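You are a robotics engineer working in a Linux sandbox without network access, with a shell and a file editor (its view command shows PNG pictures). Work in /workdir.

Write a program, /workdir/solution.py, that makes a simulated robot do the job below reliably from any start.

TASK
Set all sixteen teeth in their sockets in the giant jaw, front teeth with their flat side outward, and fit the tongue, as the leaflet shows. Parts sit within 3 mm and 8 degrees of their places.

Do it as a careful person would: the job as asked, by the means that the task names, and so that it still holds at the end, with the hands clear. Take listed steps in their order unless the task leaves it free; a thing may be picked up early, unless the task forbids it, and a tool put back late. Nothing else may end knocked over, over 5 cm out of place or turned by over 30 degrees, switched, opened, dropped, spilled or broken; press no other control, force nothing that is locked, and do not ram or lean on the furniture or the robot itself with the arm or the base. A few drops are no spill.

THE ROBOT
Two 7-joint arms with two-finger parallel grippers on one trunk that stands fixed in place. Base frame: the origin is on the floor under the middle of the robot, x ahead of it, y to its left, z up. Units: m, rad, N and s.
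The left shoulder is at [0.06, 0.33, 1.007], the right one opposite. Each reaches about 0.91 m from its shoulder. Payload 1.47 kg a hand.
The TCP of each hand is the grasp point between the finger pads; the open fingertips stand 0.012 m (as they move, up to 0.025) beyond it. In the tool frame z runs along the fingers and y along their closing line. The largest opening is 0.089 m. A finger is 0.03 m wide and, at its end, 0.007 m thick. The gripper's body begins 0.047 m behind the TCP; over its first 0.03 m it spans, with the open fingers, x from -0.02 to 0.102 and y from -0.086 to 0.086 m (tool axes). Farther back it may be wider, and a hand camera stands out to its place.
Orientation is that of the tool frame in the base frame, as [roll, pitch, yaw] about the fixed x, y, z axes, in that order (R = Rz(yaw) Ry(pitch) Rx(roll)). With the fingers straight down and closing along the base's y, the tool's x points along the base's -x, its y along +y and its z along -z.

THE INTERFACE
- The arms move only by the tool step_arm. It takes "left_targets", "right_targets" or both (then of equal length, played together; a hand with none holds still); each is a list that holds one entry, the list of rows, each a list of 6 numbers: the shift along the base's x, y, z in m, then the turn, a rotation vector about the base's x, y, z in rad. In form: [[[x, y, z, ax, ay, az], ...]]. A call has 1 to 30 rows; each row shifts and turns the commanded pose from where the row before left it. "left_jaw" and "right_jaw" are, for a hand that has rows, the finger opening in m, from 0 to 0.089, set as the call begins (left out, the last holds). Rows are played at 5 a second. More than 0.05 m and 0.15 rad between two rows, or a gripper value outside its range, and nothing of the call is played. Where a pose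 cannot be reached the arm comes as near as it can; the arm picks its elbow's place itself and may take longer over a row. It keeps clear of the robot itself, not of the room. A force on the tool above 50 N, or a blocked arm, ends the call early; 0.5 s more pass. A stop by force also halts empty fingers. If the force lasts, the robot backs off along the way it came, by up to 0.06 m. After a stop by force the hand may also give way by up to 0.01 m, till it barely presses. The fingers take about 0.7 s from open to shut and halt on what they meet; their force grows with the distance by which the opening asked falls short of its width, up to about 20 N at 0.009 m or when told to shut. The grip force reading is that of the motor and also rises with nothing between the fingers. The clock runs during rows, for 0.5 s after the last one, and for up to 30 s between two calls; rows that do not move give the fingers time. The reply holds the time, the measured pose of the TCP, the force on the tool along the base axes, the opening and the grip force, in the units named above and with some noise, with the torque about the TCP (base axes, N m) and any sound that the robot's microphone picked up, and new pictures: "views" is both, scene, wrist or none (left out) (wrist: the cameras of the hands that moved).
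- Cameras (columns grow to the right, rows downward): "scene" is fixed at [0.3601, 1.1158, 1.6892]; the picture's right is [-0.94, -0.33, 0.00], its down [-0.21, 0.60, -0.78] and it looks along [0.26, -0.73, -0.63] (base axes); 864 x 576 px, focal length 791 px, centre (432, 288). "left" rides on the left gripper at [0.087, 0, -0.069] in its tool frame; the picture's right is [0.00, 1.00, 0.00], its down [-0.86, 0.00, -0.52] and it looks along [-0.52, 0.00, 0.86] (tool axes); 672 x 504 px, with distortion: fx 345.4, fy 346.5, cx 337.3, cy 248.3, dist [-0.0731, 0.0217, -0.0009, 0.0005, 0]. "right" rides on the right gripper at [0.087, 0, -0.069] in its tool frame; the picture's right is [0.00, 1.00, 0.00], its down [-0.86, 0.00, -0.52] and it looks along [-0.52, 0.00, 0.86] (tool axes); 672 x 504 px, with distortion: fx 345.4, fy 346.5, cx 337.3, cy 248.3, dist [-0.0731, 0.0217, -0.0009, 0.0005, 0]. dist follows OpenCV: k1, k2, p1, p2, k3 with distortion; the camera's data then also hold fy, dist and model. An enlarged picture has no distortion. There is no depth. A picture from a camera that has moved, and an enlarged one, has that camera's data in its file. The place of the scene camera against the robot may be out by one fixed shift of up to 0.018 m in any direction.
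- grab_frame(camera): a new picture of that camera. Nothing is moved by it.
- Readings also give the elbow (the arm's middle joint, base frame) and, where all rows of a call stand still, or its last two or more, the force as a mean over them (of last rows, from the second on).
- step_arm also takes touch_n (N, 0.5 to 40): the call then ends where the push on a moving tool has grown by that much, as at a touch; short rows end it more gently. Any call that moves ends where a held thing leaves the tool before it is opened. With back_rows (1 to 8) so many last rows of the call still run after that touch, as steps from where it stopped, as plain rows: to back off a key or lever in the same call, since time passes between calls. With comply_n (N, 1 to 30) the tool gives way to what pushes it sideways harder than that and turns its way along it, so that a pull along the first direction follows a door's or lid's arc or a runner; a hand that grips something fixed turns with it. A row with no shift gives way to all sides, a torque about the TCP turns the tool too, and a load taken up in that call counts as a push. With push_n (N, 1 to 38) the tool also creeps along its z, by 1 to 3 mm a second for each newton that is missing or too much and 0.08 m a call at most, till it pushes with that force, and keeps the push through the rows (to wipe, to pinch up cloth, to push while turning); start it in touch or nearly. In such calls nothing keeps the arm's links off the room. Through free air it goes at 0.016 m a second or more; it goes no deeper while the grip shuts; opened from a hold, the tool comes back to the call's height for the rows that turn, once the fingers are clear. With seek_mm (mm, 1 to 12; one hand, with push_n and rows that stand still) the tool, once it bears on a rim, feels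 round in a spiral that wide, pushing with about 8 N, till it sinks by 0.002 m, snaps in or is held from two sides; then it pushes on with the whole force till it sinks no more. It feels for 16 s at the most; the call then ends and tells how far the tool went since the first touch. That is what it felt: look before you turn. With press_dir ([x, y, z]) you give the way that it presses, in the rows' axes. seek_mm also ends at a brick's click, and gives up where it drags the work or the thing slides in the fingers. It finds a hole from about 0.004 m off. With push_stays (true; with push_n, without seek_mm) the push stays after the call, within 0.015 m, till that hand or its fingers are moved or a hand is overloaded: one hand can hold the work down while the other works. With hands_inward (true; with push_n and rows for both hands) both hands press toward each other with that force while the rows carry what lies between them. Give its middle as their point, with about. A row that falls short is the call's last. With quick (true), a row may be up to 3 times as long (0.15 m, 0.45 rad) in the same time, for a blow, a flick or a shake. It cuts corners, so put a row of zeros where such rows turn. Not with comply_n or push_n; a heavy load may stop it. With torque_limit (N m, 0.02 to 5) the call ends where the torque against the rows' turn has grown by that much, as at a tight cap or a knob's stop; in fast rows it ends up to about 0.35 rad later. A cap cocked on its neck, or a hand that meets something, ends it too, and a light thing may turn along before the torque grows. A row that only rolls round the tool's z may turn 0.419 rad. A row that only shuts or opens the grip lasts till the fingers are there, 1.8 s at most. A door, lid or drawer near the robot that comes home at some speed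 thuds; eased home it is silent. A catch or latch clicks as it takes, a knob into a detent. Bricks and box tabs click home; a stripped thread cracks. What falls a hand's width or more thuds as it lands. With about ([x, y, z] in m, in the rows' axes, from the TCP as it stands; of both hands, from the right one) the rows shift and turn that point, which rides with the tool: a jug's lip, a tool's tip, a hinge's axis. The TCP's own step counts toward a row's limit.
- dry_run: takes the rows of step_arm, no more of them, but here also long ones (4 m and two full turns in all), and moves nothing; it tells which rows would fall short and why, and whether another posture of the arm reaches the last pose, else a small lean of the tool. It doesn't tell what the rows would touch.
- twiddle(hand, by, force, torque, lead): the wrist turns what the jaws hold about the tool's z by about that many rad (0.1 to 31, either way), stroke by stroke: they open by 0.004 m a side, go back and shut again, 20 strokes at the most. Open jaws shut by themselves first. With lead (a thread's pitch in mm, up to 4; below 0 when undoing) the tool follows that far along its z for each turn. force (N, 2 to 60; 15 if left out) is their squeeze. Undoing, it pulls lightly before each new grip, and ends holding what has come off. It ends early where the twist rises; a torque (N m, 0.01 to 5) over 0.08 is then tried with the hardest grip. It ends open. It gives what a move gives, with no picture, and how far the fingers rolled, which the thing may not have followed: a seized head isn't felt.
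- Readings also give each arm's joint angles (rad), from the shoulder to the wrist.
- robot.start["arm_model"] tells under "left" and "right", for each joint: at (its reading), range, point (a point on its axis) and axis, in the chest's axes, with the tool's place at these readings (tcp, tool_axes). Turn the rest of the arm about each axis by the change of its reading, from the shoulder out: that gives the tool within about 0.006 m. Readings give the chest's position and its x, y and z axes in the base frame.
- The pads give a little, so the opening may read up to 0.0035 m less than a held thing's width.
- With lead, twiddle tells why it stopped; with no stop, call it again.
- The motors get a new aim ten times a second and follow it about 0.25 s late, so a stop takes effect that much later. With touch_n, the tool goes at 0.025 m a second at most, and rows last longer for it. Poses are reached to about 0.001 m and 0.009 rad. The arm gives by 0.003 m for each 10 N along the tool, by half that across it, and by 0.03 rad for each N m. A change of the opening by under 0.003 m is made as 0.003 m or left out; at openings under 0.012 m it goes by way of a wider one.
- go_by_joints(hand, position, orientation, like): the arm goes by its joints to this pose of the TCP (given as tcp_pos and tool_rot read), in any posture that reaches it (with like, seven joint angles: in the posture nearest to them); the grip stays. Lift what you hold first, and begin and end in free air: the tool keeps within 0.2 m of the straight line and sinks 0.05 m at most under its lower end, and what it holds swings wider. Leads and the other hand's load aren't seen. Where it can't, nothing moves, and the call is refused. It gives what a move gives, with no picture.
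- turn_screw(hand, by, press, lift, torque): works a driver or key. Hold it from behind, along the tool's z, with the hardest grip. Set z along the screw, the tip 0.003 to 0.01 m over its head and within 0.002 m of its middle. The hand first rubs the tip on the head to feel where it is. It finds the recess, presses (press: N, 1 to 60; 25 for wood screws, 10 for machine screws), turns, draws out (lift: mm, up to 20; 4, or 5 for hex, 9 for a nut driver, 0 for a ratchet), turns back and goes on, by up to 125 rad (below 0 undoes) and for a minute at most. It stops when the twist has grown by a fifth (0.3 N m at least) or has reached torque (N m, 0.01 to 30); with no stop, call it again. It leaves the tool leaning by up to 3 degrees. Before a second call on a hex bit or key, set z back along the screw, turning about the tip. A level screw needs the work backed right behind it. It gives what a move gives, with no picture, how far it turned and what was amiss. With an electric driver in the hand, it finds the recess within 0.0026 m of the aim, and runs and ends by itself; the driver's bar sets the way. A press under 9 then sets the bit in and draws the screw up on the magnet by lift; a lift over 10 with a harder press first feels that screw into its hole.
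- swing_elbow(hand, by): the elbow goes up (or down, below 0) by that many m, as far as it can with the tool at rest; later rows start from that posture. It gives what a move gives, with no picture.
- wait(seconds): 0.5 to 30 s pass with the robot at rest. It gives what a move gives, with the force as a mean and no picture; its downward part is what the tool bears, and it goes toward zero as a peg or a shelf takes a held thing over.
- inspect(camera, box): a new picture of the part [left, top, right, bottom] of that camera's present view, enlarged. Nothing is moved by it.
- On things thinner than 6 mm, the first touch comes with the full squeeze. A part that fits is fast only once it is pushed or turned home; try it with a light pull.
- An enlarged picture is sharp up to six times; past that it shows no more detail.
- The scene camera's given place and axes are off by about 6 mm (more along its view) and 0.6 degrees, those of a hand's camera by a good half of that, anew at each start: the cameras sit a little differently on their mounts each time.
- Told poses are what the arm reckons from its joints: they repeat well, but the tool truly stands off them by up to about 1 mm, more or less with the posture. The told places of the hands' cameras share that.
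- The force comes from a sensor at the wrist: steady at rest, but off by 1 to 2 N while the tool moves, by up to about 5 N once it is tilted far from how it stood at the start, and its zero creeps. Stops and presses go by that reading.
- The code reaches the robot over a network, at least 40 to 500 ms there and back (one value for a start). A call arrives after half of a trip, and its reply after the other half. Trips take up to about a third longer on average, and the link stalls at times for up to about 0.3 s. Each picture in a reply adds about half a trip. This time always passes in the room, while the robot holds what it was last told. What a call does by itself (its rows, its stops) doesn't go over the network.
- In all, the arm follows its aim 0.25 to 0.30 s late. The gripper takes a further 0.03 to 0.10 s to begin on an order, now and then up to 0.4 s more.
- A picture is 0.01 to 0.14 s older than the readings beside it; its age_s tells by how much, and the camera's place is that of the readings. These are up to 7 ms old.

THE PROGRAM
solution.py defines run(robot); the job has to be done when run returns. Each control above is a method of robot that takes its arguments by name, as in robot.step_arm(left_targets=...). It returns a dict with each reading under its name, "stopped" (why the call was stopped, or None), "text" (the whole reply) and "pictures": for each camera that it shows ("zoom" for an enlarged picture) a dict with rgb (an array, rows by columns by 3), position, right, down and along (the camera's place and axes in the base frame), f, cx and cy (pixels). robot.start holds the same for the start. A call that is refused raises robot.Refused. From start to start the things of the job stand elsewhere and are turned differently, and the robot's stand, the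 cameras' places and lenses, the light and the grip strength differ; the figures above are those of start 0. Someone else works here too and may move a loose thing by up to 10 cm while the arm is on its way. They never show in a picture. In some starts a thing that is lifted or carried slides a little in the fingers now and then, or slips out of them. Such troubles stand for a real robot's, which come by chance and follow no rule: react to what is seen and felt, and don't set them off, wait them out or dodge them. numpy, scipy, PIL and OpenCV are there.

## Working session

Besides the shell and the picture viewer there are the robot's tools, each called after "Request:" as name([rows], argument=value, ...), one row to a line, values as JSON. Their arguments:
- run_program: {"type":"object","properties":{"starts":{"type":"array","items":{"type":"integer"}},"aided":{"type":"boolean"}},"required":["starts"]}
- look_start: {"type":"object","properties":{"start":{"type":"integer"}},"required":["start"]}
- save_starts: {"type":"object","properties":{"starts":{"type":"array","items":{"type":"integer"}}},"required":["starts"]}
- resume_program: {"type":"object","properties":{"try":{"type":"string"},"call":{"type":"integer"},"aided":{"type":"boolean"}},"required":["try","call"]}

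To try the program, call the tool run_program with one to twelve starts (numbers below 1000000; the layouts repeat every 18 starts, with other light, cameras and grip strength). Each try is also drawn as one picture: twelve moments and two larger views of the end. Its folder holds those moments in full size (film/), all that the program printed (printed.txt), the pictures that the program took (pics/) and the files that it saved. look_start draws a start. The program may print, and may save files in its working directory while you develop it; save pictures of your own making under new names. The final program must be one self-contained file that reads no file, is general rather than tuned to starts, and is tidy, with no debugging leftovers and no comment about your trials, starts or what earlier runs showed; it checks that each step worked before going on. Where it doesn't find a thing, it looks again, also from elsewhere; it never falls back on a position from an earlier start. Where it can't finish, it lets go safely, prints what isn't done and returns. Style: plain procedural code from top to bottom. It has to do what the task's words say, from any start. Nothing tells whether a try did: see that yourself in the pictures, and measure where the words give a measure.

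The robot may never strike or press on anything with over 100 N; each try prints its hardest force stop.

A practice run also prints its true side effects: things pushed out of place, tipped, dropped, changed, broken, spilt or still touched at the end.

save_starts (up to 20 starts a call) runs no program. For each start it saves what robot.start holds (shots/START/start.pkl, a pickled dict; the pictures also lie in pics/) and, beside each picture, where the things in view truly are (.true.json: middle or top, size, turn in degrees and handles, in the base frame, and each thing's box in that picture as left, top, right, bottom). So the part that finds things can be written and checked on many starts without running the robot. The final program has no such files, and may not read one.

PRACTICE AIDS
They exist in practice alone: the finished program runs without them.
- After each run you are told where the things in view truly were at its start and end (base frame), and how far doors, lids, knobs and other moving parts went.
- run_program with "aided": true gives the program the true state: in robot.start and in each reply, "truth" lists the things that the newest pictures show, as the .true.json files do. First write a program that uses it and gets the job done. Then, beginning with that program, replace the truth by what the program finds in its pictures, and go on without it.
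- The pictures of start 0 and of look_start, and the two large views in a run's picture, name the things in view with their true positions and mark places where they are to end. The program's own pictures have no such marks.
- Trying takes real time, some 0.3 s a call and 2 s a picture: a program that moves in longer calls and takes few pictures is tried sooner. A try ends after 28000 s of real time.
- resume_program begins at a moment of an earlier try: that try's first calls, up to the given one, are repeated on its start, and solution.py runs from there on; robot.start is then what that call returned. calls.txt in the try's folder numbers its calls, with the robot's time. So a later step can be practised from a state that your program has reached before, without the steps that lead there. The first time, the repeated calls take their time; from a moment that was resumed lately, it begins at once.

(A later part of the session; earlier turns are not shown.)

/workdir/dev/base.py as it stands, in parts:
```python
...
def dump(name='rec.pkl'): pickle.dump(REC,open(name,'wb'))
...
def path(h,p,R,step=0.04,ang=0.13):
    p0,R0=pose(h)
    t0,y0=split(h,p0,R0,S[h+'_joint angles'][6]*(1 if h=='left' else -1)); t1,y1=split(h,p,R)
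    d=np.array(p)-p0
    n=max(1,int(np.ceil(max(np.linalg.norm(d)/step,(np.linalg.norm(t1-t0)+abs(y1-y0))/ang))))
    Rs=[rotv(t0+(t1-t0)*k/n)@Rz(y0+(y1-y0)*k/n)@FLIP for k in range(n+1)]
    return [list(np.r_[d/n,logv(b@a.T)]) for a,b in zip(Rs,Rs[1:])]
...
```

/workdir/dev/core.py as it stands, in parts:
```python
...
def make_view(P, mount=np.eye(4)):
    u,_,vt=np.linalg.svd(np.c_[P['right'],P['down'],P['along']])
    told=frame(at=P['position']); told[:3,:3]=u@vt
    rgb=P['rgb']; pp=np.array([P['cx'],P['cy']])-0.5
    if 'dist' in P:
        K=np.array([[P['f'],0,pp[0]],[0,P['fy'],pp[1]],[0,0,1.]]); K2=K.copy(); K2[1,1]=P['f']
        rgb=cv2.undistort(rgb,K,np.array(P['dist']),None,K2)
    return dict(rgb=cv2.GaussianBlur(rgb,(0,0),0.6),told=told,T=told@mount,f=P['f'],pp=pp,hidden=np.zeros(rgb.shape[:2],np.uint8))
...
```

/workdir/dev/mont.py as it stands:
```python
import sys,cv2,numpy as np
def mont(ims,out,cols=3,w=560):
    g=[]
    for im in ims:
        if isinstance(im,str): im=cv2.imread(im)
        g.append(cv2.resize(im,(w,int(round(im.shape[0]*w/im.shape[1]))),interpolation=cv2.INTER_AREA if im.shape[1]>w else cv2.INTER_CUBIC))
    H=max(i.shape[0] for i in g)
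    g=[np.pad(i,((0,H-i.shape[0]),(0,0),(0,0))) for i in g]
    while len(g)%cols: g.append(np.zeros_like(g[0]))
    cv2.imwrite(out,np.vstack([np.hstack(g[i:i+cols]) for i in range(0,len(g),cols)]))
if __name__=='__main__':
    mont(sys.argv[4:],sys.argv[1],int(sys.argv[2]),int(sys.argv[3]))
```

View /workdir/v/a.png

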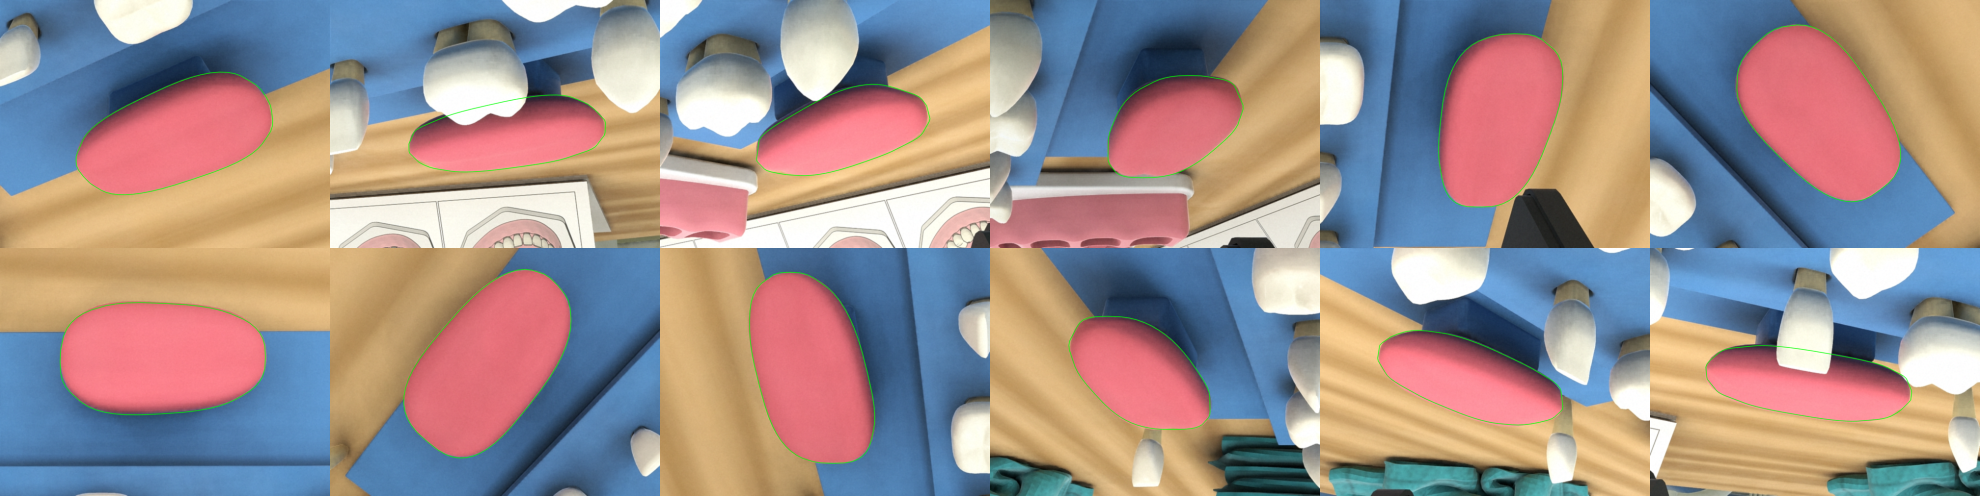

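View /workdir/v/b.png

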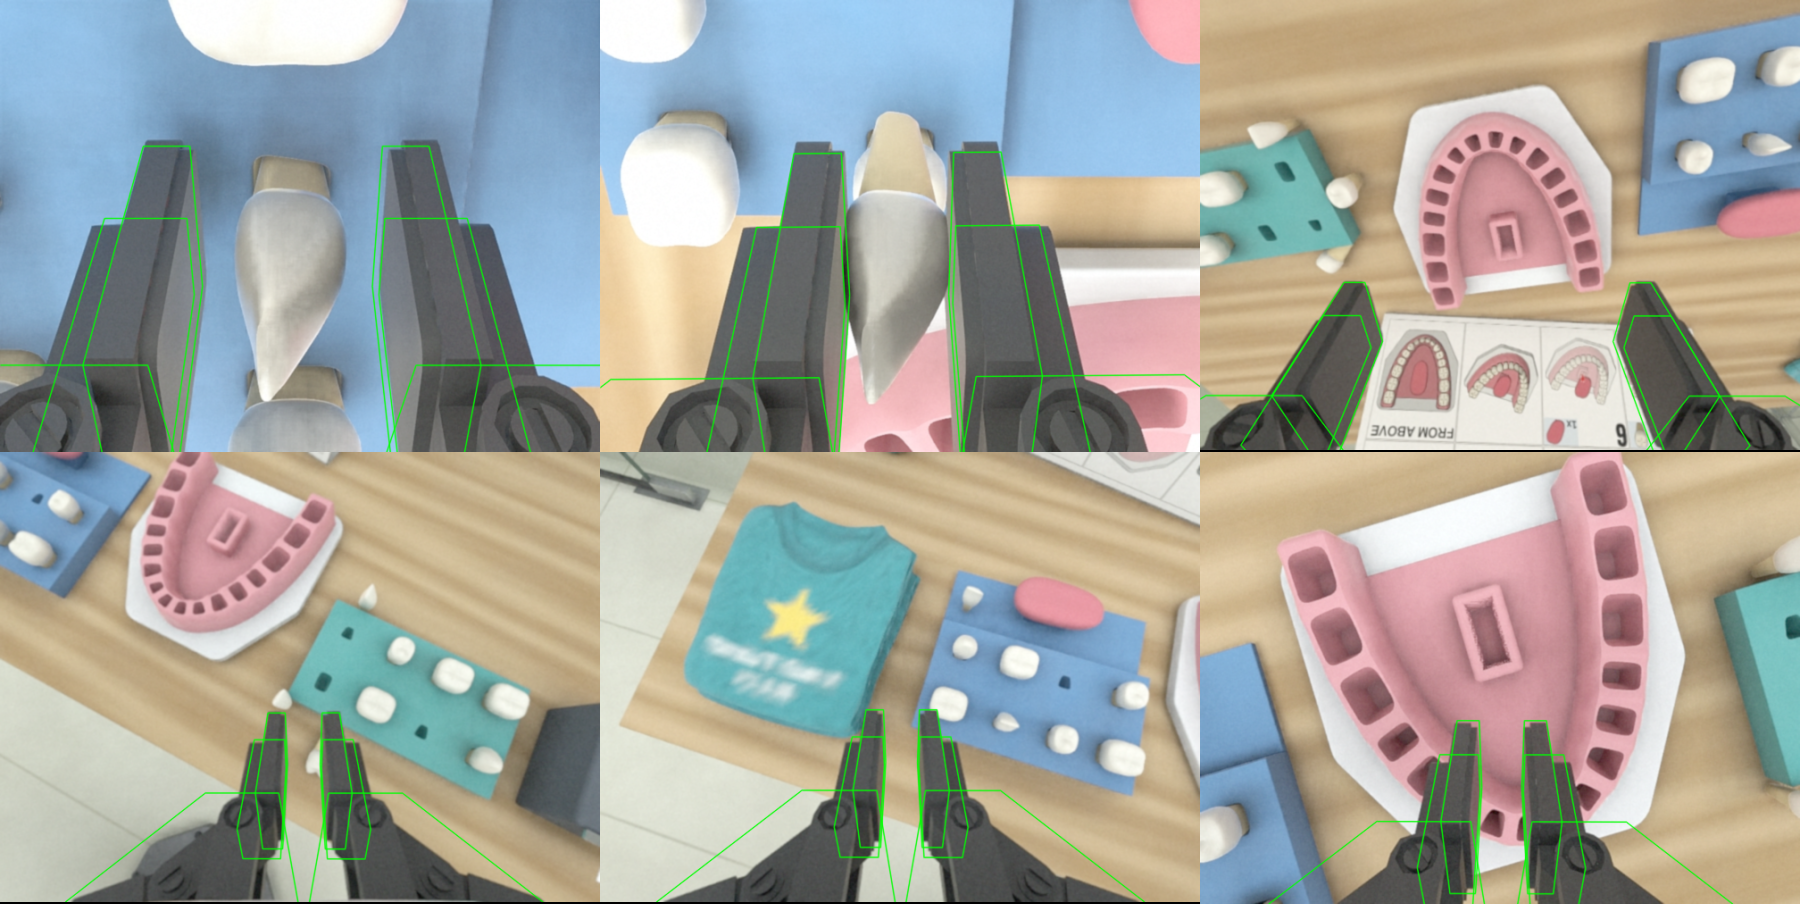

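```bash
cd /workdir && cat > dev/p1.py <<'E'
"""Sets the sixteen teeth and the tongue into the giant teaching jaw.

The hand cameras sweep the table and are calibrated on the jaw. Every part is located by fitting its
outline in several pictures. A planner picks a grip that is free and within reach both where the part
is and where it goes, by way of an empty tray hole or the table where one grip will not do.
Poses are 4 x 4 matrices; model sizes are in mm, all else in m and rad.
"""
import cv2
import numpy as np
from scipy import ndimage
from scipy.spatial.transform import Rotation

MM, DEG = 1e-3, np.pi / 180
TABLE = 0.74
inv, norm = np.linalg.inv, np.linalg.norm
cv2.setNumThreads(1)


# ---------------------------------------------------------------- geometry

def frame(turn=(0, 0, 0), at=(0, 0, 0)):
    """Pose(s) from rotation vector(s) and position(s)."""
    turn, at = np.asarray(turn, float), np.asarray(at, float)
    T = np.zeros(np.broadcast_shapes(turn.shape[:-1], at.shape[:-1]) + (4, 4))
    T[..., :3, :3] = Rotation.from_rotvec(turn.reshape(-1, 3)).as_matrix().reshape(turn.shape + (3,))
    T[..., :3, 3], T[..., 3, 3] = at, 1
    return T


def carry(T, points):
    return np.asarray(points) @ np.swapaxes(T[..., :3, :3], -1, -2) + T[..., None, :3, 3]


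def raised(T, height):
    return frame(at=[0, 0, height]) @ T


def turn_of(T):
    return Rotation.from_matrix(T[..., :3, :3]).as_rotvec()


def grid(*axes):
    return np.stack(np.meshgrid(*axes, indexing='ij'), -1).reshape(-1, len(axes))


def box(xs, ys, zs):
    return grid(xs, ys, zs) * MM


def ring(z, half, front, back, power, taper, count=24):
    """A level superellipse that is wider toward +y by the taper."""
    angle = np.arange(count) * 2 * np.pi / count
    u, w = (np.sign(c) * abs(c) ** (2 / power) for c in (np.cos(angle), np.sin(angle)))
    return np.c_[half * u * (1 + taper * w), (front - back + (front + back) * w) / 2, np.full(count, z)] * MM


def loft(*rings):
    return np.vstack([ring(*r) for r in rings])


# ---------------------------------------------------------------- colours

def whiteness(c):
    return (1.7 * c.min(-1) - 0.7 * c.max(-1)) / 120


def darkness(c):
    return -np.log(c.max(-1) + 10)


def redness(c):
    return np.log((c[..., 0] + 5) / (c[..., 1] + 5))


def coolness(c):
    return np.log((c[..., 1] + c[..., 2] + 20) / (2 * c[..., 0] + 20))


def likeness(c):
    """For rows of colours that start inside a thing: falls as the colour changes."""
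    c = np.log(c + 10)
    return -1.5 * norm(c - c[..., :3, :].mean(-2, keepdims=True), axis=-1)


OTHER, WOOD, PALE, RED, BLUE, TEAL, UNSEEN = range(7)


def colour_classes(rgb):
    r, g, b = np.moveaxis(rgb.astype(np.float32), -1, 0)
    top, low = np.maximum(np.maximum(r, g), b), np.minimum(np.minimum(r, g), b)
    return np.select([(low > 0.76 * top) & (top > 80),
                      (r > 1.3 * g) & (b > 0.88 * g) & (r > 45),
                      (r > g) & (g > 1.15 * b) & (r < 1.6 * g) & (r > 50),
                      (b > 1.5 * r) & (b > 1.25 * g) & (b > 60),
                      (g > 1.5 * r) & (b < 1.25 * g) & (g > 45)],
                     [PALE, RED, WOOD, BLUE, TEAL], OTHER).astype(np.uint8)


# ---------------------------------------------------------------- the kit
# A part's origin is the tip of its root; z runs up to the crown and y points out of the mouth.
# A pinch is (axis, middle, width) of a place where the fingers can hold it.

KINDS = {
    'incisor': dict(
        crown=loft((25.9, 5.5, 7.2, 7.2, 3, .19), (27, 5.9, 7.4, 7.4, 3, .2), (29.6, 6.7, 8.3, 8.3, 3, .24),
                   (33.3, 7.6, 8.7, 8.4, 3, .23), (38.9, 8.2, 8.2, 7.7, 3, .25), (42, 8.9, 7.2, 3.3, 3, .07),
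                   (47, 9.05, 5.7, 1.2, 3, .06), (50.6, 8.85, 5.1, .6, 3, .05), (53.8, 7.9, 4.5, -2.4, 3, .05)),
        root=loft((0, 1.8, 3, 3, 4, .25), (1.5, 2.6, 4.1, 4.1, 4, .25), (26, 5.05, 6.5, 6.5, 4, .25)),
        rim=ring(0, 5.3, 6.64, 6.64, 5, .26), ends=1,
        pinches=[(1, (0, .1, 33), 17.1), (1, (0, .2, 36), 16.8), (0, (0, 3, 45), 18.1), (2, (0, 2, 27), 53.8)]),
    'canine': dict(
        crown=loft((26.2, 7.1, 9.5, 9.5, 2.5, .2), (27, 7.5, 9.85, 9.5, 2.5, .2), (30, 8.4, 10.7, 10.7, 2.5, .18),
                   (34, 9.7, 11.3, 11.2, 2.5, .17), (39.8, 10.7, 11.3, 10.7, 2.5, .15), (44, 10.8, 10.4, 9.1, 2.5, .12),
                   (48, 10.3, 9.3, 6.7, 2.5, .1), (53.8, 6.8, 7.6, 2.3, 2.5, .1), (58.8, 1.9, 5.9, -2.8, 2.5, .1)),
        root=loft((0, 2.6, 4.3, 4.3, 4, .23), (1.5, 3.6, 5.6, 5.6, 4, .23), (26, 6.8, 8.9, 8.9, 4, .23)),
        rim=ring(0, 6.96, 9, 9, 5, .23), ends=1,
        pinches=[(1, (0, .1, 36), 22.4), (1, (0, .3, 39), 22), (0, (0, 2.5, 42), 21.8), (2, (0, 3.5, 29.4), 58.8)]),
    'premolar': dict(
        crown=loft((25.8, 7.1, 10.6, 10.6, 2.5, 0), (27.4, 9.2, 11.1, 11.1, 2.5, 0), (31.8, 10.6, 12.7, 12.7, 2.5, 0),
                   (34, 10.85, 12.8, 12.8, 2.5, 0), (39.5, 11.1, 12.75, 12.75, 2.5, 0), (43.6, 10.6, 12, 12, 2.6, 0),
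                   (44.9, 8.9, 11.7, 11.7, 2.8, 0), (47.1, 4.9, 10.4, 10.4, 3.2, 0), (49.6, .1, 8.9, 8.9, 3.7, 0)),
        root=loft((0, 2.7, 4.9, 4.9, 4, 0), (1.5, 3.7, 6.2, 6.2, 4, 0), (26, 6.8, 9.9, 9.9, 4, 0)),
        rim=ring(0, 7.2, 10.16, 10.16, 4.7, 0), ends=2,
        pinches=[(1, (0, 0, 36), 25.6), (1, (0, 0, 39), 25.5), (0, (0, 0, 39), 22.2), (2, (0, 0, 24.8), 49.6)]),
    'molar': dict(
        crown=loft((25.9, 13.7, 11, 11, 3.15, 0), (27.3, 14.7, 12.7, 12.7, 3.15, 0), (31.5, 16.2, 14.7, 14.7, 3.15, 0),
                   (34.1, 16.7, 14.8, 14.8, 3.15, 0), (39, 16.9, 14.7, 14.7, 3.15, 0), (42.4, 16.3, 13.8, 13.8, 3.2, 0),
                   (44.6, 14.6, 12.4, 12.4, 4.3, 0), (47.4, 10.7, 9.8, 9.8, 9.5, 0)),
        root=loft((0, 8.7, 5.4, 5.4, 4, 0), (1.5, 9.8, 6.7, 6.7, 4, 0), (26, 13.5, 10.6, 10.6, 4, 0)),
        rim=ring(0, 13.7, 10.75, 10.75, 4.8, 0), ends=2,
        pinches=[(1, (0, 0, 35), 29.6), (1, (0, 0, 38), 29.5), (0, (0, 0, 37), 33.8), (2, (0, 0, 23.7), 47.4)]),
    'tongue': dict(
        crown=loft(*[(z, a, f, f, 2.8, -.1) for z, a, f in ((18.5, 12.6, 25), (20, 17.3, 35), (24, 22.5, 43.2),
                     (28, 23.7, 46.1), (32, 23.4, 45.2), (36, 21.8, 41.4), (38.5, 18, 32.8), (40, 5, 12))]),
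        root=loft((0, 6.5, 17, 17, 12, 0), (19, 8.2, 19.5, 19.5, 12, 0)),
        rim=ring(0, 7.74, 18.23, 18.23, 12, 0), ends=1,
        pinches=[(0, (0, -6, 30), 47.6), (0, (0, -2, 31), 47.4)]),
}
for name, kind in KINDS.items():
    kind['feature'] = redness if name == 'tongue' else whiteness
    kind['middle'] = (kind['crown'].min(0) + kind['crown'].max(0)) / 2
TEETH = list(KINDS)[:4]

# The jaw's frame lies on the table under its middle, with x toward its back.
ARCH = [('incisor', -80.5, 9.1, 14.2), ('incisor', -72.5, 25.5, 36.5), ('canine', -57.8, 40.1, 52.1),
        ('premolar', -38.3, 52.4, 62.3), ('premolar', -16.7, 62, 69.4), ('molar', 11.6, 70.7, 76.1),
        ('molar', 46.6, 77.2, 82.1), ('molar', 81.3, 80.2, 88.2)]
SOCKETS = [dict(kind=name, depth=0.025, T=frame([0, 0, (90 - side * out) * DEG], [u * MM, side * v * MM, 0.019]))
           for name, u, v, out in ARCH for side in (1, -1)]
SOCKETS.append(dict(kind='tongue', depth=0.0163, T=frame([0, 0, 90 * DEG], [0.0259, 0, 0.018])))
JAW_BASE = np.vstack([ring(z, *[15.6] * 3, 2, 0) + [u * MM, side * v * MM, 0] for z in (0, 14.2)
                      for u, v in ((-95.1, 49), (-14.2, 97.1), (95.3, 94.5)) for side in (1, -1)])
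TRAY_BLOCK = box((-59.2, 59.2), (-109.7, 109.7), (0, 24.7))
TRAY_BODIES = {TEAL: [TRAY_BLOCK], BLUE: [TRAY_BLOCK, box((-59.2, 131.3), (-109.7, 109.7), (0, 4.7))]}
TONGUE_HOLDER = box((90, 118), (-24.5, 24.5), (0, 22))
TRAY_HOLES = grid((-30, 30), (-82.5, -27.5, 27.5, 82.5), (5,)) * MM


def rim_of(socket):
    return carry(raised(socket['T'], socket['depth']), KINDS[socket['kind']]['rim'])


def jaw_solids():
    """Convex pieces that enclose the jaw: base, floor, tongue mount and the gum from socket to socket."""
    posts = []
    for s in SOCKETS[14::-2] + SOCKETS[1:16:2]:
        a, f = KINDS[s['kind']]['rim'].max(0)[:2] / MM
        posts.append(carry(s['T'], loft((25.3, a + 6, f + 3.5, f + 3.5, 5, 0), (15, a + 6, f + 7, f + 7, 5, 0),
                                        (5, a + 6, f + 10, f + 10, 5, 0))))
    floor = np.vstack(posts) * [1, 1, 0] + [0, 0, 0.018]
    return [JAW_BASE, floor, box((1, 51), (-14.5, 14.5), (0, 37))] + [np.vstack(p) for p in zip(posts, posts[1:])]


JAW_SOLIDS = jaw_solids()

# ---------------------------------------------------------------- the robot's build

SHOULDER = {'left': np.array([0.06, 0.33, 1.007]), 'right': np.array([0.06, -0.33, 1.007])}
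CAMERA = np.array([0.087, 0, -0.069])
FINGERS_DOWN = frame([np.pi, 0, 0])


def fingertip(width):
    """How far the fingertips stand beyond the TCP at this opening."""
    return np.sqrt(0.055 ** 2 - (width / 2 - 0.009) ** 2) - 0.03004


def finger_shapes(width):
    tip, gap = fingertip(width) / MM, width / 2 / MM
    shapes = [box((-15.5, 15.5), (gap - .3, gap + 8), (tip + 1.5, tip - 38)),
              box((-9, 9), (gap, gap + 13.5), (tip - 7, tip - 45)),
              np.r_[box((-15, 15), (gap, gap + 22), (tip - 38,)), box((-15, 15), (0, gap + 50), (tip - 72,))]]
    return [s * [1, side, 1] for s in shapes for side in (1, -1)]


# ---------------------------------------------------------------- pictures

def make_view(picture, hand, tool, width, mount):
    """An undistorted picture with its camera's pose and a mask of what the fingers hide."""
    u, _, vt = np.linalg.svd(np.c_[picture['right'], picture['down'], picture['along']])
    told = frame(at=picture['position'])
    told[:3, :3] = u @ vt
    rgb, f, centre = picture['rgb'], picture['f'], np.array([picture['cx'], picture['cy']]) - 0.5
    if 'dist' in picture:
        raw, even = (np.array([[f, 0, centre[0]], [0, fy, centre[1]], [0, 0, 1]]) for fy in (picture['fy'], f))
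        rgb = cv2.undistort(rgb, raw, np.array(picture['dist']), None, even)
    view = dict(rgb=cv2.GaussianBlur(rgb, (0, 0), 0.6), f=f, centre=centre, hand=hand, tool=tool, width=width,
                told=told)
    return mounted(view, mount)


def mounted(view, mount):
    view['T'] = view['told'] @ mount
    view['hidden'] = np.zeros(view['rgb'].shape[:2], np.uint8)
    view['hidden'][int(view['centre'][1] + 0.67 * view['f']):] = 1
    for shape in finger_shapes(view['width']):
        paint(view['hidden'], project(view, carry(view['tool'], shape)))
    return view


def paint(image, points, value=1):
    hull = cv2.convexHull(np.clip(points, -1e4, 1e4).astype(np.float32))
    cv2.fillConvexPoly(image, np.round(hull * 16).astype(np.int32), value, shift=4)


def project(view, points):
    q = (points - view['T'][:3, 3]) @ view['T'][:3, :3]
    return q[..., :2] / np.maximum(q[..., 2:], 0.01) * view['f'] + view['centre']


def sample(image, uv, outside=0, mode=cv2.INTER_NEAREST):
    uv = uv.astype(np.float32)
    return cv2.remap(image, uv[..., 0], uv[..., 1], mode, borderValue=outside)


def classes(view):
    if 'classes' not in view:
        view['classes'] = colour_classes(view['rgb'])
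    return np.where(view['hidden'], np.uint8(UNSEEN), view['classes'])


def edges(view, body, feature, reach, count=32):
    """Looks for the outline of a convex body within reach of where it is expected.

    One row per visible outline point: the point, the normal of the plane through the camera and the edge found,
    the point's distance from that plane, and 1 if there was an edge at all.
    """
    uv, eye, axes = project(view, body), view['T'][:3, 3], view['T'][:3, :3]
    if (uv.max(0) < 0).any() or (uv.min(0) > view['hidden'].shape[::-1]).any():
        return np.zeros((0, 8))
    a = cv2.convexHull(uv.astype(np.float32), returnPoints=False)[:, 0]
    b = np.r_[a[1:], a[0]]
    side = uv[b] - uv[a]
    length = np.hypot(*side.T) + 1e-9
    run = np.cumsum(length)
    along = (np.arange(count) + 0.5) / count * run[-1]
    k = np.searchsorted(run, along)
    points = body[b[k]] + (body[a[k]] - body[b[k]]) * ((run[k] - along) / length[k])[:, None]
    pixel, out = project(view, points), side[k, ::-1] * [1, -1] / length[k, None]
    span = max(reach * view['f'] / max((points[0] - eye) @ axes[:, 2], 0.03), 1.5)
    offset = np.arange(-12, 13) * (span + 1) / 12
    lag = max(1, int(round(11 / (span + 1))))
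    probes = pixel[:, None] + out[:, None] * offset[:, None]
    seen = sample(view['hidden'], probes, 1).max(1) == 0
    profile = feature(sample(view['rgb'], probes, 0, cv2.INTER_LINEAR).astype(np.float32))
    drop, offset = profile[:, :-2 * lag] - profile[:, 2 * lag:], offset[lag:-lag]
    best = (drop * np.exp(-0.5 * (offset / span) ** 2)).argmax(1)[:, None]
    step = np.take_along_axis(drop, best, 1)
    weight = np.maximum(drop - step / 2, 0) * (abs(np.arange(len(offset)) - best) <= lag + 1) + 1e-9
    edge = pixel + out * (weight @ offset / weight.sum(1))[:, None]
    normal = np.c_[out, -((edge - view['centre']) * out).sum(1) / view['f']] @ axes.T
    normal /= norm(normal, axis=1)[:, None] + 1e-12
    return np.c_[points, normal, ((eye - points) * normal).sum(1), step > 0.12][seen]


def outlines(views, T, shapes, reach):
    return np.vstack([np.zeros((0, 8))] + [edges(v, carry(T, body), feature, reach, count)
                                           for v in views for body, feature, count in shapes])


def motion_rows(found, pivot):
    """How a small turn about the pivot and a small shift close each gap."""
    return np.c_[np.cross(found[:, :3] - pivot, found[:, 3:6]), found[:, 3:6]]


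def robust_step(rows, gaps, valid, scale, spread, pull):
    """Least squares that disregards stray edges; the answer keeps near `pull` within about `spread`."""
    step = np.zeros(len(spread))
    for wide in (3, 1.5, 1):
        weight = valid / (1 + ((gaps - rows @ step) / (wide * scale)) ** 2) ** 2 / (0.4 * MM) ** 2
        step = np.linalg.solve(rows.T * weight @ rows + np.diag(spread ** -2.), rows.T @ (weight * gaps)
                               + pull / spread ** 2)
    return step


def agreement(found, slack=0.6 * MM):
    """Share of the visible outline that lies on an edge."""
    return (found[:, 7] / (1 + (found[:, 6] / slack) ** 2)).sum() / max(len(found), 12)


def fit(views, T, shapes, reaches, spread, pivot=(0, 0, 0)):
    """Moves a thing onto its edges. `spread` is how far it may turn and shift, in its own axes."""
    spread, total = np.array(spread) * np.repeat([DEG, MM], 3), np.zeros(6)
    for reach in np.array(reaches) * MM:
        found = outlines(views, T, shapes, reach)
        rows = (motion_rows(found, carry(T, [pivot])[0]).reshape(-1, 3) @ T[:3, :3]).reshape(-1, 6)
        step = robust_step(rows, found[:, 6], found[:, 7], reach / 3, spread, -total)
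        total += step
        T = T @ frame(step[:3], step[3:] + pivot) @ frame(at=-np.array(pivot))
    return T, outlines(views, T, shapes, 1.5 * MM)


# ---------------------------------------------------------------- the table, the jaw and the trays

CELL = 0.004
MAP_X, MAP_Y = np.arange(0.40, 1.16, CELL), np.arange(-0.70, 0.90, CELL)


def on_plane(view, image, z, outside, cell=CELL):
    """The image as it falls on the level plane z, on the map's grid (rows along x)."""
    corner = np.array([MAP_X[0], MAP_Y[0], z]) - view['T'][:3, 3]
    lens = np.array([[view['f'], 0, view['centre'][0]], [0, view['f'], view['centre'][1]], [0, 0, 1]])
    to_pixel = lens @ view['T'][:3, :3].T @ np.c_[[0, cell, 0], [cell, 0, 0], corner]
    size = round(len(MAP_Y) * CELL / cell), round(len(MAP_X) * CELL / cell)
    return cv2.warpPerspective(image, to_pixel, size, flags=cv2.INTER_NEAREST | cv2.WARP_INVERSE_MAP,
                               borderValue=outside)


def colour_share(views, z, colour):
    seen = np.array([on_plane(v, classes(v), z, UNSEEN) for v in views])
    return ((seen == colour).sum(0) / np.maximum((seen != UNSEEN).sum(0), 1)).astype(np.float32)


def locate(share, body, turns):
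    """The place on the table where the body's footprint best matches a patch of the map."""
    best, pose = -1, None
    for turn in turns:
        inside = np.zeros((91, 91), np.uint8)
        paint(inside, carry(frame([0, 0, turn]), body)[:, 1::-1] / CELL + 45)
        border = cv2.dilate(inside, np.ones((7, 7), np.uint8)) - inside
        match = cv2.filter2D(share, -1, inside / inside.sum() - border / border.sum(), borderType=cv2.BORDER_CONSTANT)
        i, j = np.unravel_index(match.argmax(), match.shape)
        if match[i, j] > best:
            best, pose = match[i, j], frame([0, 0, turn], [MAP_X[i], MAP_Y[j], TABLE])
    return pose if best > 0.3 else None


def jaw_shapes(filled):
    shapes = [(JAW_BASE, whiteness, 100)]
    for i, s in enumerate(SOCKETS):
        if i not in filled:
            shapes.append((rim_of(s), darkness, 14))
    return shapes


def find_jaw(views, filled):
    T = locate(colour_share(views, TABLE + 0.03, RED), JAW_SOLIDS[1], np.arange(-180, 180, 4) * DEG)
    if T is None:
        return None
    T, _ = fit(views, T, jaw_shapes(filled)[:1], (12, 12, 8, 5), (.01, .01, 20, 50, 50, .01))
    T, found = fit(views, T, jaw_shapes(filled), (4, 3, 2), (.01, .01, 20, 50, 50, .01))
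    return T if agreement(found, 3 * MM) > 0.3 else None


def calibrate(views, jaw, filled):
    """Finds how each camera sits on its mount, together with the jaw's pose. Returns jaw, mounts, agreement."""
    spread = np.r_[np.tile([.4, .4, .4, 3, 3, 4], 2), .01, .01, 20, 50, 50, .15] * np.tile(np.repeat([DEG, MM], 3), 3)
    total, shapes = np.zeros(18), jaw_shapes(filled)
    for reach in np.array([8, 6, 4, 3, 2, 1.5, 1.5]) * MM:
        rows, found = [], []
        for v in views:
            k = 6 * (v['hand'] == 'right')
            found.append(outlines([mounted(v, frame(total[k:k + 3], total[k + 3:k + 6]))], jaw,
                                  shapes[:1] if reach > 5 * MM else shapes, reach))
            rows.append(np.zeros((len(found[-1]), 18)))
            rows[-1][:, k:k + 6] = -(motion_rows(found[-1], v['T'][:3, 3]).reshape(-1, 3) @ v['T'][:3, :3]).reshape(-1, 6)
            rows[-1][:, 12:] = motion_rows(found[-1], jaw[:3, 3])
        found = np.vstack(found)
        step = robust_step(np.vstack(rows), found[:, 6], found[:, 7] / 40, reach / 2, spread * np.r_[np.ones(17), 6], -total)
        total += step
        jaw = frame(step[12:15], jaw[:3, 3] + step[15:]) @ frame(at=-jaw[:3, 3]) @ jaw
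    return jaw, {'left': frame(total[:3], total[3:6]), 'right': frame(total[6:9], total[9:12])}, agreement(found)


def tray_shapes(colour):
    return [(body, coolness, 60) for body in TRAY_BODIES[colour]]


def find_trays(views):
    trays = {}
    for colour, bodies in TRAY_BODIES.items():
        T = locate(colour_share(views, TABLE + 0.02, colour), bodies[-1], np.arange(-88, 90, 4) * DEG)
        if T is not None:
            T, found = fit(views, T, tray_shapes(colour), (10, 8, 4, 2), (.01, .01, 20, 50, 50, .01))
            if agreement(found, 1.5 * MM) > 0.25:
                trays[colour] = T
    return trays


def fixed_solids(jaw, trays):
    solids = [carry(jaw, s) for s in JAW_SOLIDS]
    for colour, T in trays.items():
        solids += [carry(T, s) for s in TRAY_BODIES[colour] + [TONGUE_HOLDER] * (colour == BLUE)]
    return solids


def find_clutter(views, jaw, trays):
    """Height map of all that is neither table nor kit: the space through which no camera saw either."""
    floors = []
    for v in views:
        seen = classes(v)
        floor = np.where(seen == WOOD, 0, 255).astype(np.uint8)
        for colour, T, body in [(RED, jaw, np.vstack(JAW_SOLIDS))] + [(c, T, TRAY_BODIES[c][0]) for c, T in trays.items()]:
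            within = np.zeros_like(floor)
            paint(within, project(v, carry(T, body)))
            floor[(seen == colour) & ((within > 0) | (colour == BLUE))] = int(body[:, 2].max() / MM)
        floors.append(cv2.dilate(floor, np.ones((3, 3), np.uint8)))
    height = np.full((len(MAP_X), len(MAP_Y)), 0.4, np.float32)
    for level in range(180, -1, -6):
        free = np.any([on_plane(v, f, TABLE + level * MM, 255) <= level for v, f in zip(views, floors)], 0)
        height[free] = level * MM
    table = np.zeros(height.shape, np.uint8)
    paint(table, np.argwhere(ndimage.binary_opening(height == 0, iterations=3))[:, ::-1])
    kit = np.zeros_like(table)
    for solid in fixed_solids(jaw, trays):
        paint(kit, (solid[:, 1::-1] - [MAP_Y[0], MAP_X[0]]) / CELL)
    height[(cv2.dilate(kit, np.ones((3, 3), np.uint8)) > 0) | (table == 0)] = 0
    bulky = ndimage.binary_dilation(ndimage.binary_opening(height > 0, np.ones((11, 11))), iterations=3)
    return np.where(bulky, height, 0), table > 0
E
cat > dev/t1.py <<'E'
import sys; sys.path.insert(0,'/workdir/dev')
from p1 import *
import pickle,time
from mont import mont
np.set_printoptions(suppress=True,linewidth=170,precision=2)
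def load(st,run='010'):
    out={}
    for r in pickle.load(open(f'/workdir/runs/{run}_start{st}/rec.pkl','rb')):
        h=r['cam']
        if h=='scene': continue
        T=frame(Rotation.from_euler('xyz',r['state'][h+'_tool_rot']).as_rotvec(),r['state'][h+'_tcp_pos'])
        out.setdefault(r['tag'],[]).append(make_view(r['pic'],h,T,r['state'][h+'_gripper_width'],np.eye(4)))
    return out
STS=[0,1,3,4,5,7,9,10,13,14,15,17]
if __name__=='__main__':
  C=pickle.load(open('dev/cal10.pkl','rb')); W={}; ims=[]
  for st in STS:
    V=load(st); t=[time.time()]
    J=find_jaw(V['sweep'],{}); t.append(time.time())
    J,M,a=calibrate(V['jaw'],J,{}); t.append(time.time())
    for v in V['sweep']: mounted(v,M[v['hand']])
    TR=find_trays(V['sweep']); t.append(time.time())
    H,tab=find_clutter(V['sweep'],J,TR); t.append(time.time())
    x=C[st]
    print(st,'%.2f'%a,(J[:3,3]-x[12:15]+[0,0,.044])*1e3,'%.2f'%((turn_of(J)[2]-x[15])/DEG),np.r_[M['left'][:3,3]-x[:3],M['right'][:3,3]-x[6:9]]*1e3,len(TR),np.diff(t))
    W[st]=(J,M,TR,H,tab)
    im=cv2.applyColorMap(np.clip(H/0.2*255,0,255).astype(np.uint8),cv2.COLORMAP_JET); im[~tab]//=3
    for s in fixed_solids(J,TR): paint(im,(s[:,1::-1]-[MAP_Y[0],MAP_X[0]])/CELL,(255,255,255))
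    ims.append(im[::-1,::-1])
  pickle.dump(W,open('dev/W.pkl','wb')); mont(ims,'v/a.png',4,440)
E
time python3 dev/t1.py
```

```text
0 0.73 [0.23 0.02 0.03] -0.04 [-0.08 -0.37  0.54  0.41 -0.24  0.43] 1 [0.83 0.24 0.44 0.37]
1 0.64 [-0.65  0.51  0.67] 0.04 [-0.03  1.12 -0.9  -0.93  0.66 -0.05] 2 [0.82 0.23 0.47 0.37]
3 0.70 [-0.07  0.02  0.32] 0.09 [ 0.26  0.21  0.19 -0.23  0.45 -0.27] 2 [0.84 0.24 0.49 0.39]
4 0.74 [ 0.03  0.05 -0.  ] 0.00 [-0.07 -0.3   0.24  0.03 -0.11  0.02] 2 [0.86 0.24 0.48 0.39]
5 0.71 [0.1  0.13 0.17] -0.00 [-0.56 -0.69  0.18  0.34 -0.16  0.07] 2 [0.82 0.24 0.47 0.37]
7 0.76 [-0.02 -0.01  0.27] -0.05 [-0.26  0.04 -0.17  0.24 -0.25  0.06] 1 [0.87 0.25 0.5  0.41]
9 0.70 [-0.05  0.07  0.08] 0.01 [ 0.95 -0.12  0.12 -0.19  0.27  0.2 ] 2 [0.9  0.24 0.48 0.38]
10 0.69 [ 0.2  -0.08  0.  ] -0.00 [-0.19 -0.61  0.44  0.22  0.25  0.06] 1 [0.85 0.26 0.5  0.39]
13 0.70 [-0.08 -0.1   0.32] -0.04 [-0.2   0.65  0.15 -0.54  0.55 -0.14] 1 [0.84 0.24 0.46 0.38]
14 0.65 [-0.16 -0.56  0.84] -0.12 [-0.34 -0.71  0.03  0.27  0.81 -0.57] 2 [0.82 0.26 0.48 0.37]
15 0.69 [-0.   -0.07  0.23] -0.11 [-0.38  0.05  0.25 -1.22 -0.14 -0.05] 2 [0.85 0.24 0.47 0.4 ]
17 0.70 [-0.14 -0.01  0.38] 0.20 [ 0.29 -0.13 -0.53 -0.23  0.66 -0.08] 2 [0.9  0.24 0.5  0.36]
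real	0m25.984s
user	0m25.675s
sys	0m0.298s
```

View /workdir/v/a.png

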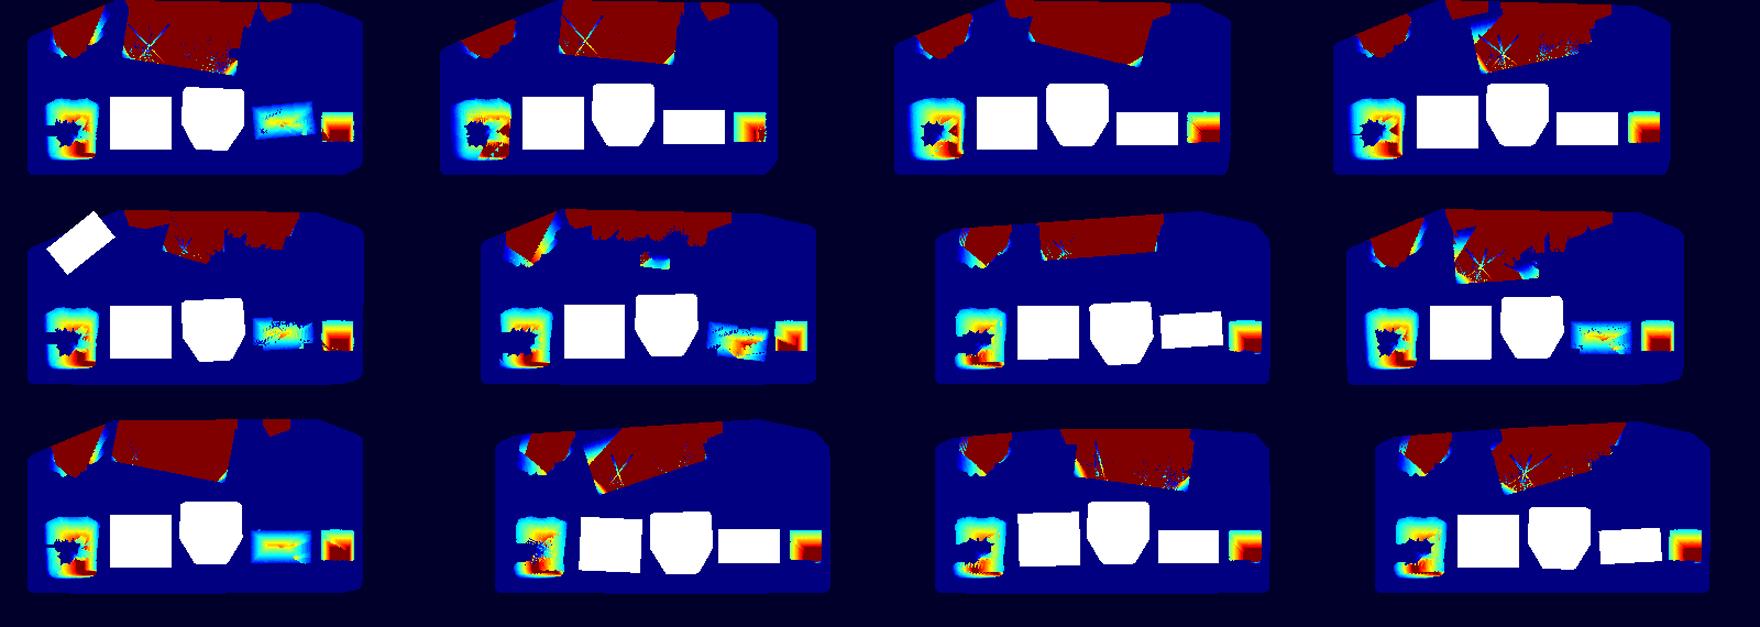

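```bash
cd /workdir && cat > /tmp/a.py <<'E'
import sys; sys.path.insert(0,'/workdir/dev')
from t1 import *
W=pickle.load(open('dev/W.pkl','rb'))
ims=[]
for st in STS:
    V=load(st)['sweep']; J,M,TR,H,tab=W[st]; o=[]
    for h in('left','right'):
        L=[]
        for v in V:
            if v['hand']!=h: continue
            c=v['rgb'][::3,::3].astype(np.float32)[classes(v)[::3,::3]==WOOD]; L.append(np.c_[np.log(c[:,0]/c[:,1]),np.log(c[:,1]/(c[:,2]+1))])
        L=np.vstack(L); o.append(np.percentile(L,[5,50,98],axis=0).T.ravel())
    print(st,*o)
    if st in(5,7,13):
        for k in(7,11,17):
            v=V[k]; pal=np.array([(0,0,0),(60,120,170),(255,255,255),(120,100,255),(255,80,0),(150,160,0),(90,0,90)],np.uint8)
            ims+= [v['rgb'][:,:,::-1],pal[classes(v)]]
mont(ims,'v/a.png',6,330)
E
python3 /tmp/a.py
```

```text
0 [0.19 0.22 0.27 0.35 0.41 0.48] [0.18 0.21 0.26 0.35 0.4  0.47]
1 [0.19 0.22 0.28 0.33 0.38 0.45] [0.13 0.17 0.21 0.32 0.36 0.42]
3 [0.14 0.17 0.23 0.25 0.29 0.37] [0.18 0.22 0.27 0.29 0.34 0.41]
4 [0.22 0.26 0.31 0.35 0.41 0.49] [0.17 0.2  0.25 0.33 0.38 0.44]
5 [0.22 0.24 0.29 0.36 0.41 0.48] [0.22 0.27 0.32 0.32 0.45 0.52]
7 [0.19 0.25 0.3  0.36 0.47 0.55] [0.2  0.23 0.29 0.4  0.45 0.51]
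9 [0.17 0.2  0.25 0.36 0.41 0.47] [0.15 0.19 0.23 0.35 0.4  0.46]
10 [0.19 0.23 0.28 0.34 0.39 0.46] [0.22 0.27 0.32 0.37 0.43 0.51]
13 [0.16 0.19 0.24 0.32 0.37 0.45] [0.15 0.18 0.23 0.34 0.38 0.45]
14 [0.15 0.18 0.23 0.33 0.38 0.44] [0.18 0.21 0.26 0.35 0.4  0.46]
15 [0.17 0.2  0.25 0.32 0.37 0.44] [0.19 0.22 0.28 0.34 0.4  0.47]
17 [0.19 0.21 0.27 0.36 0.41 0.48] [0.19 0.21 0.27 0.37 0.43 0.5 ]
```

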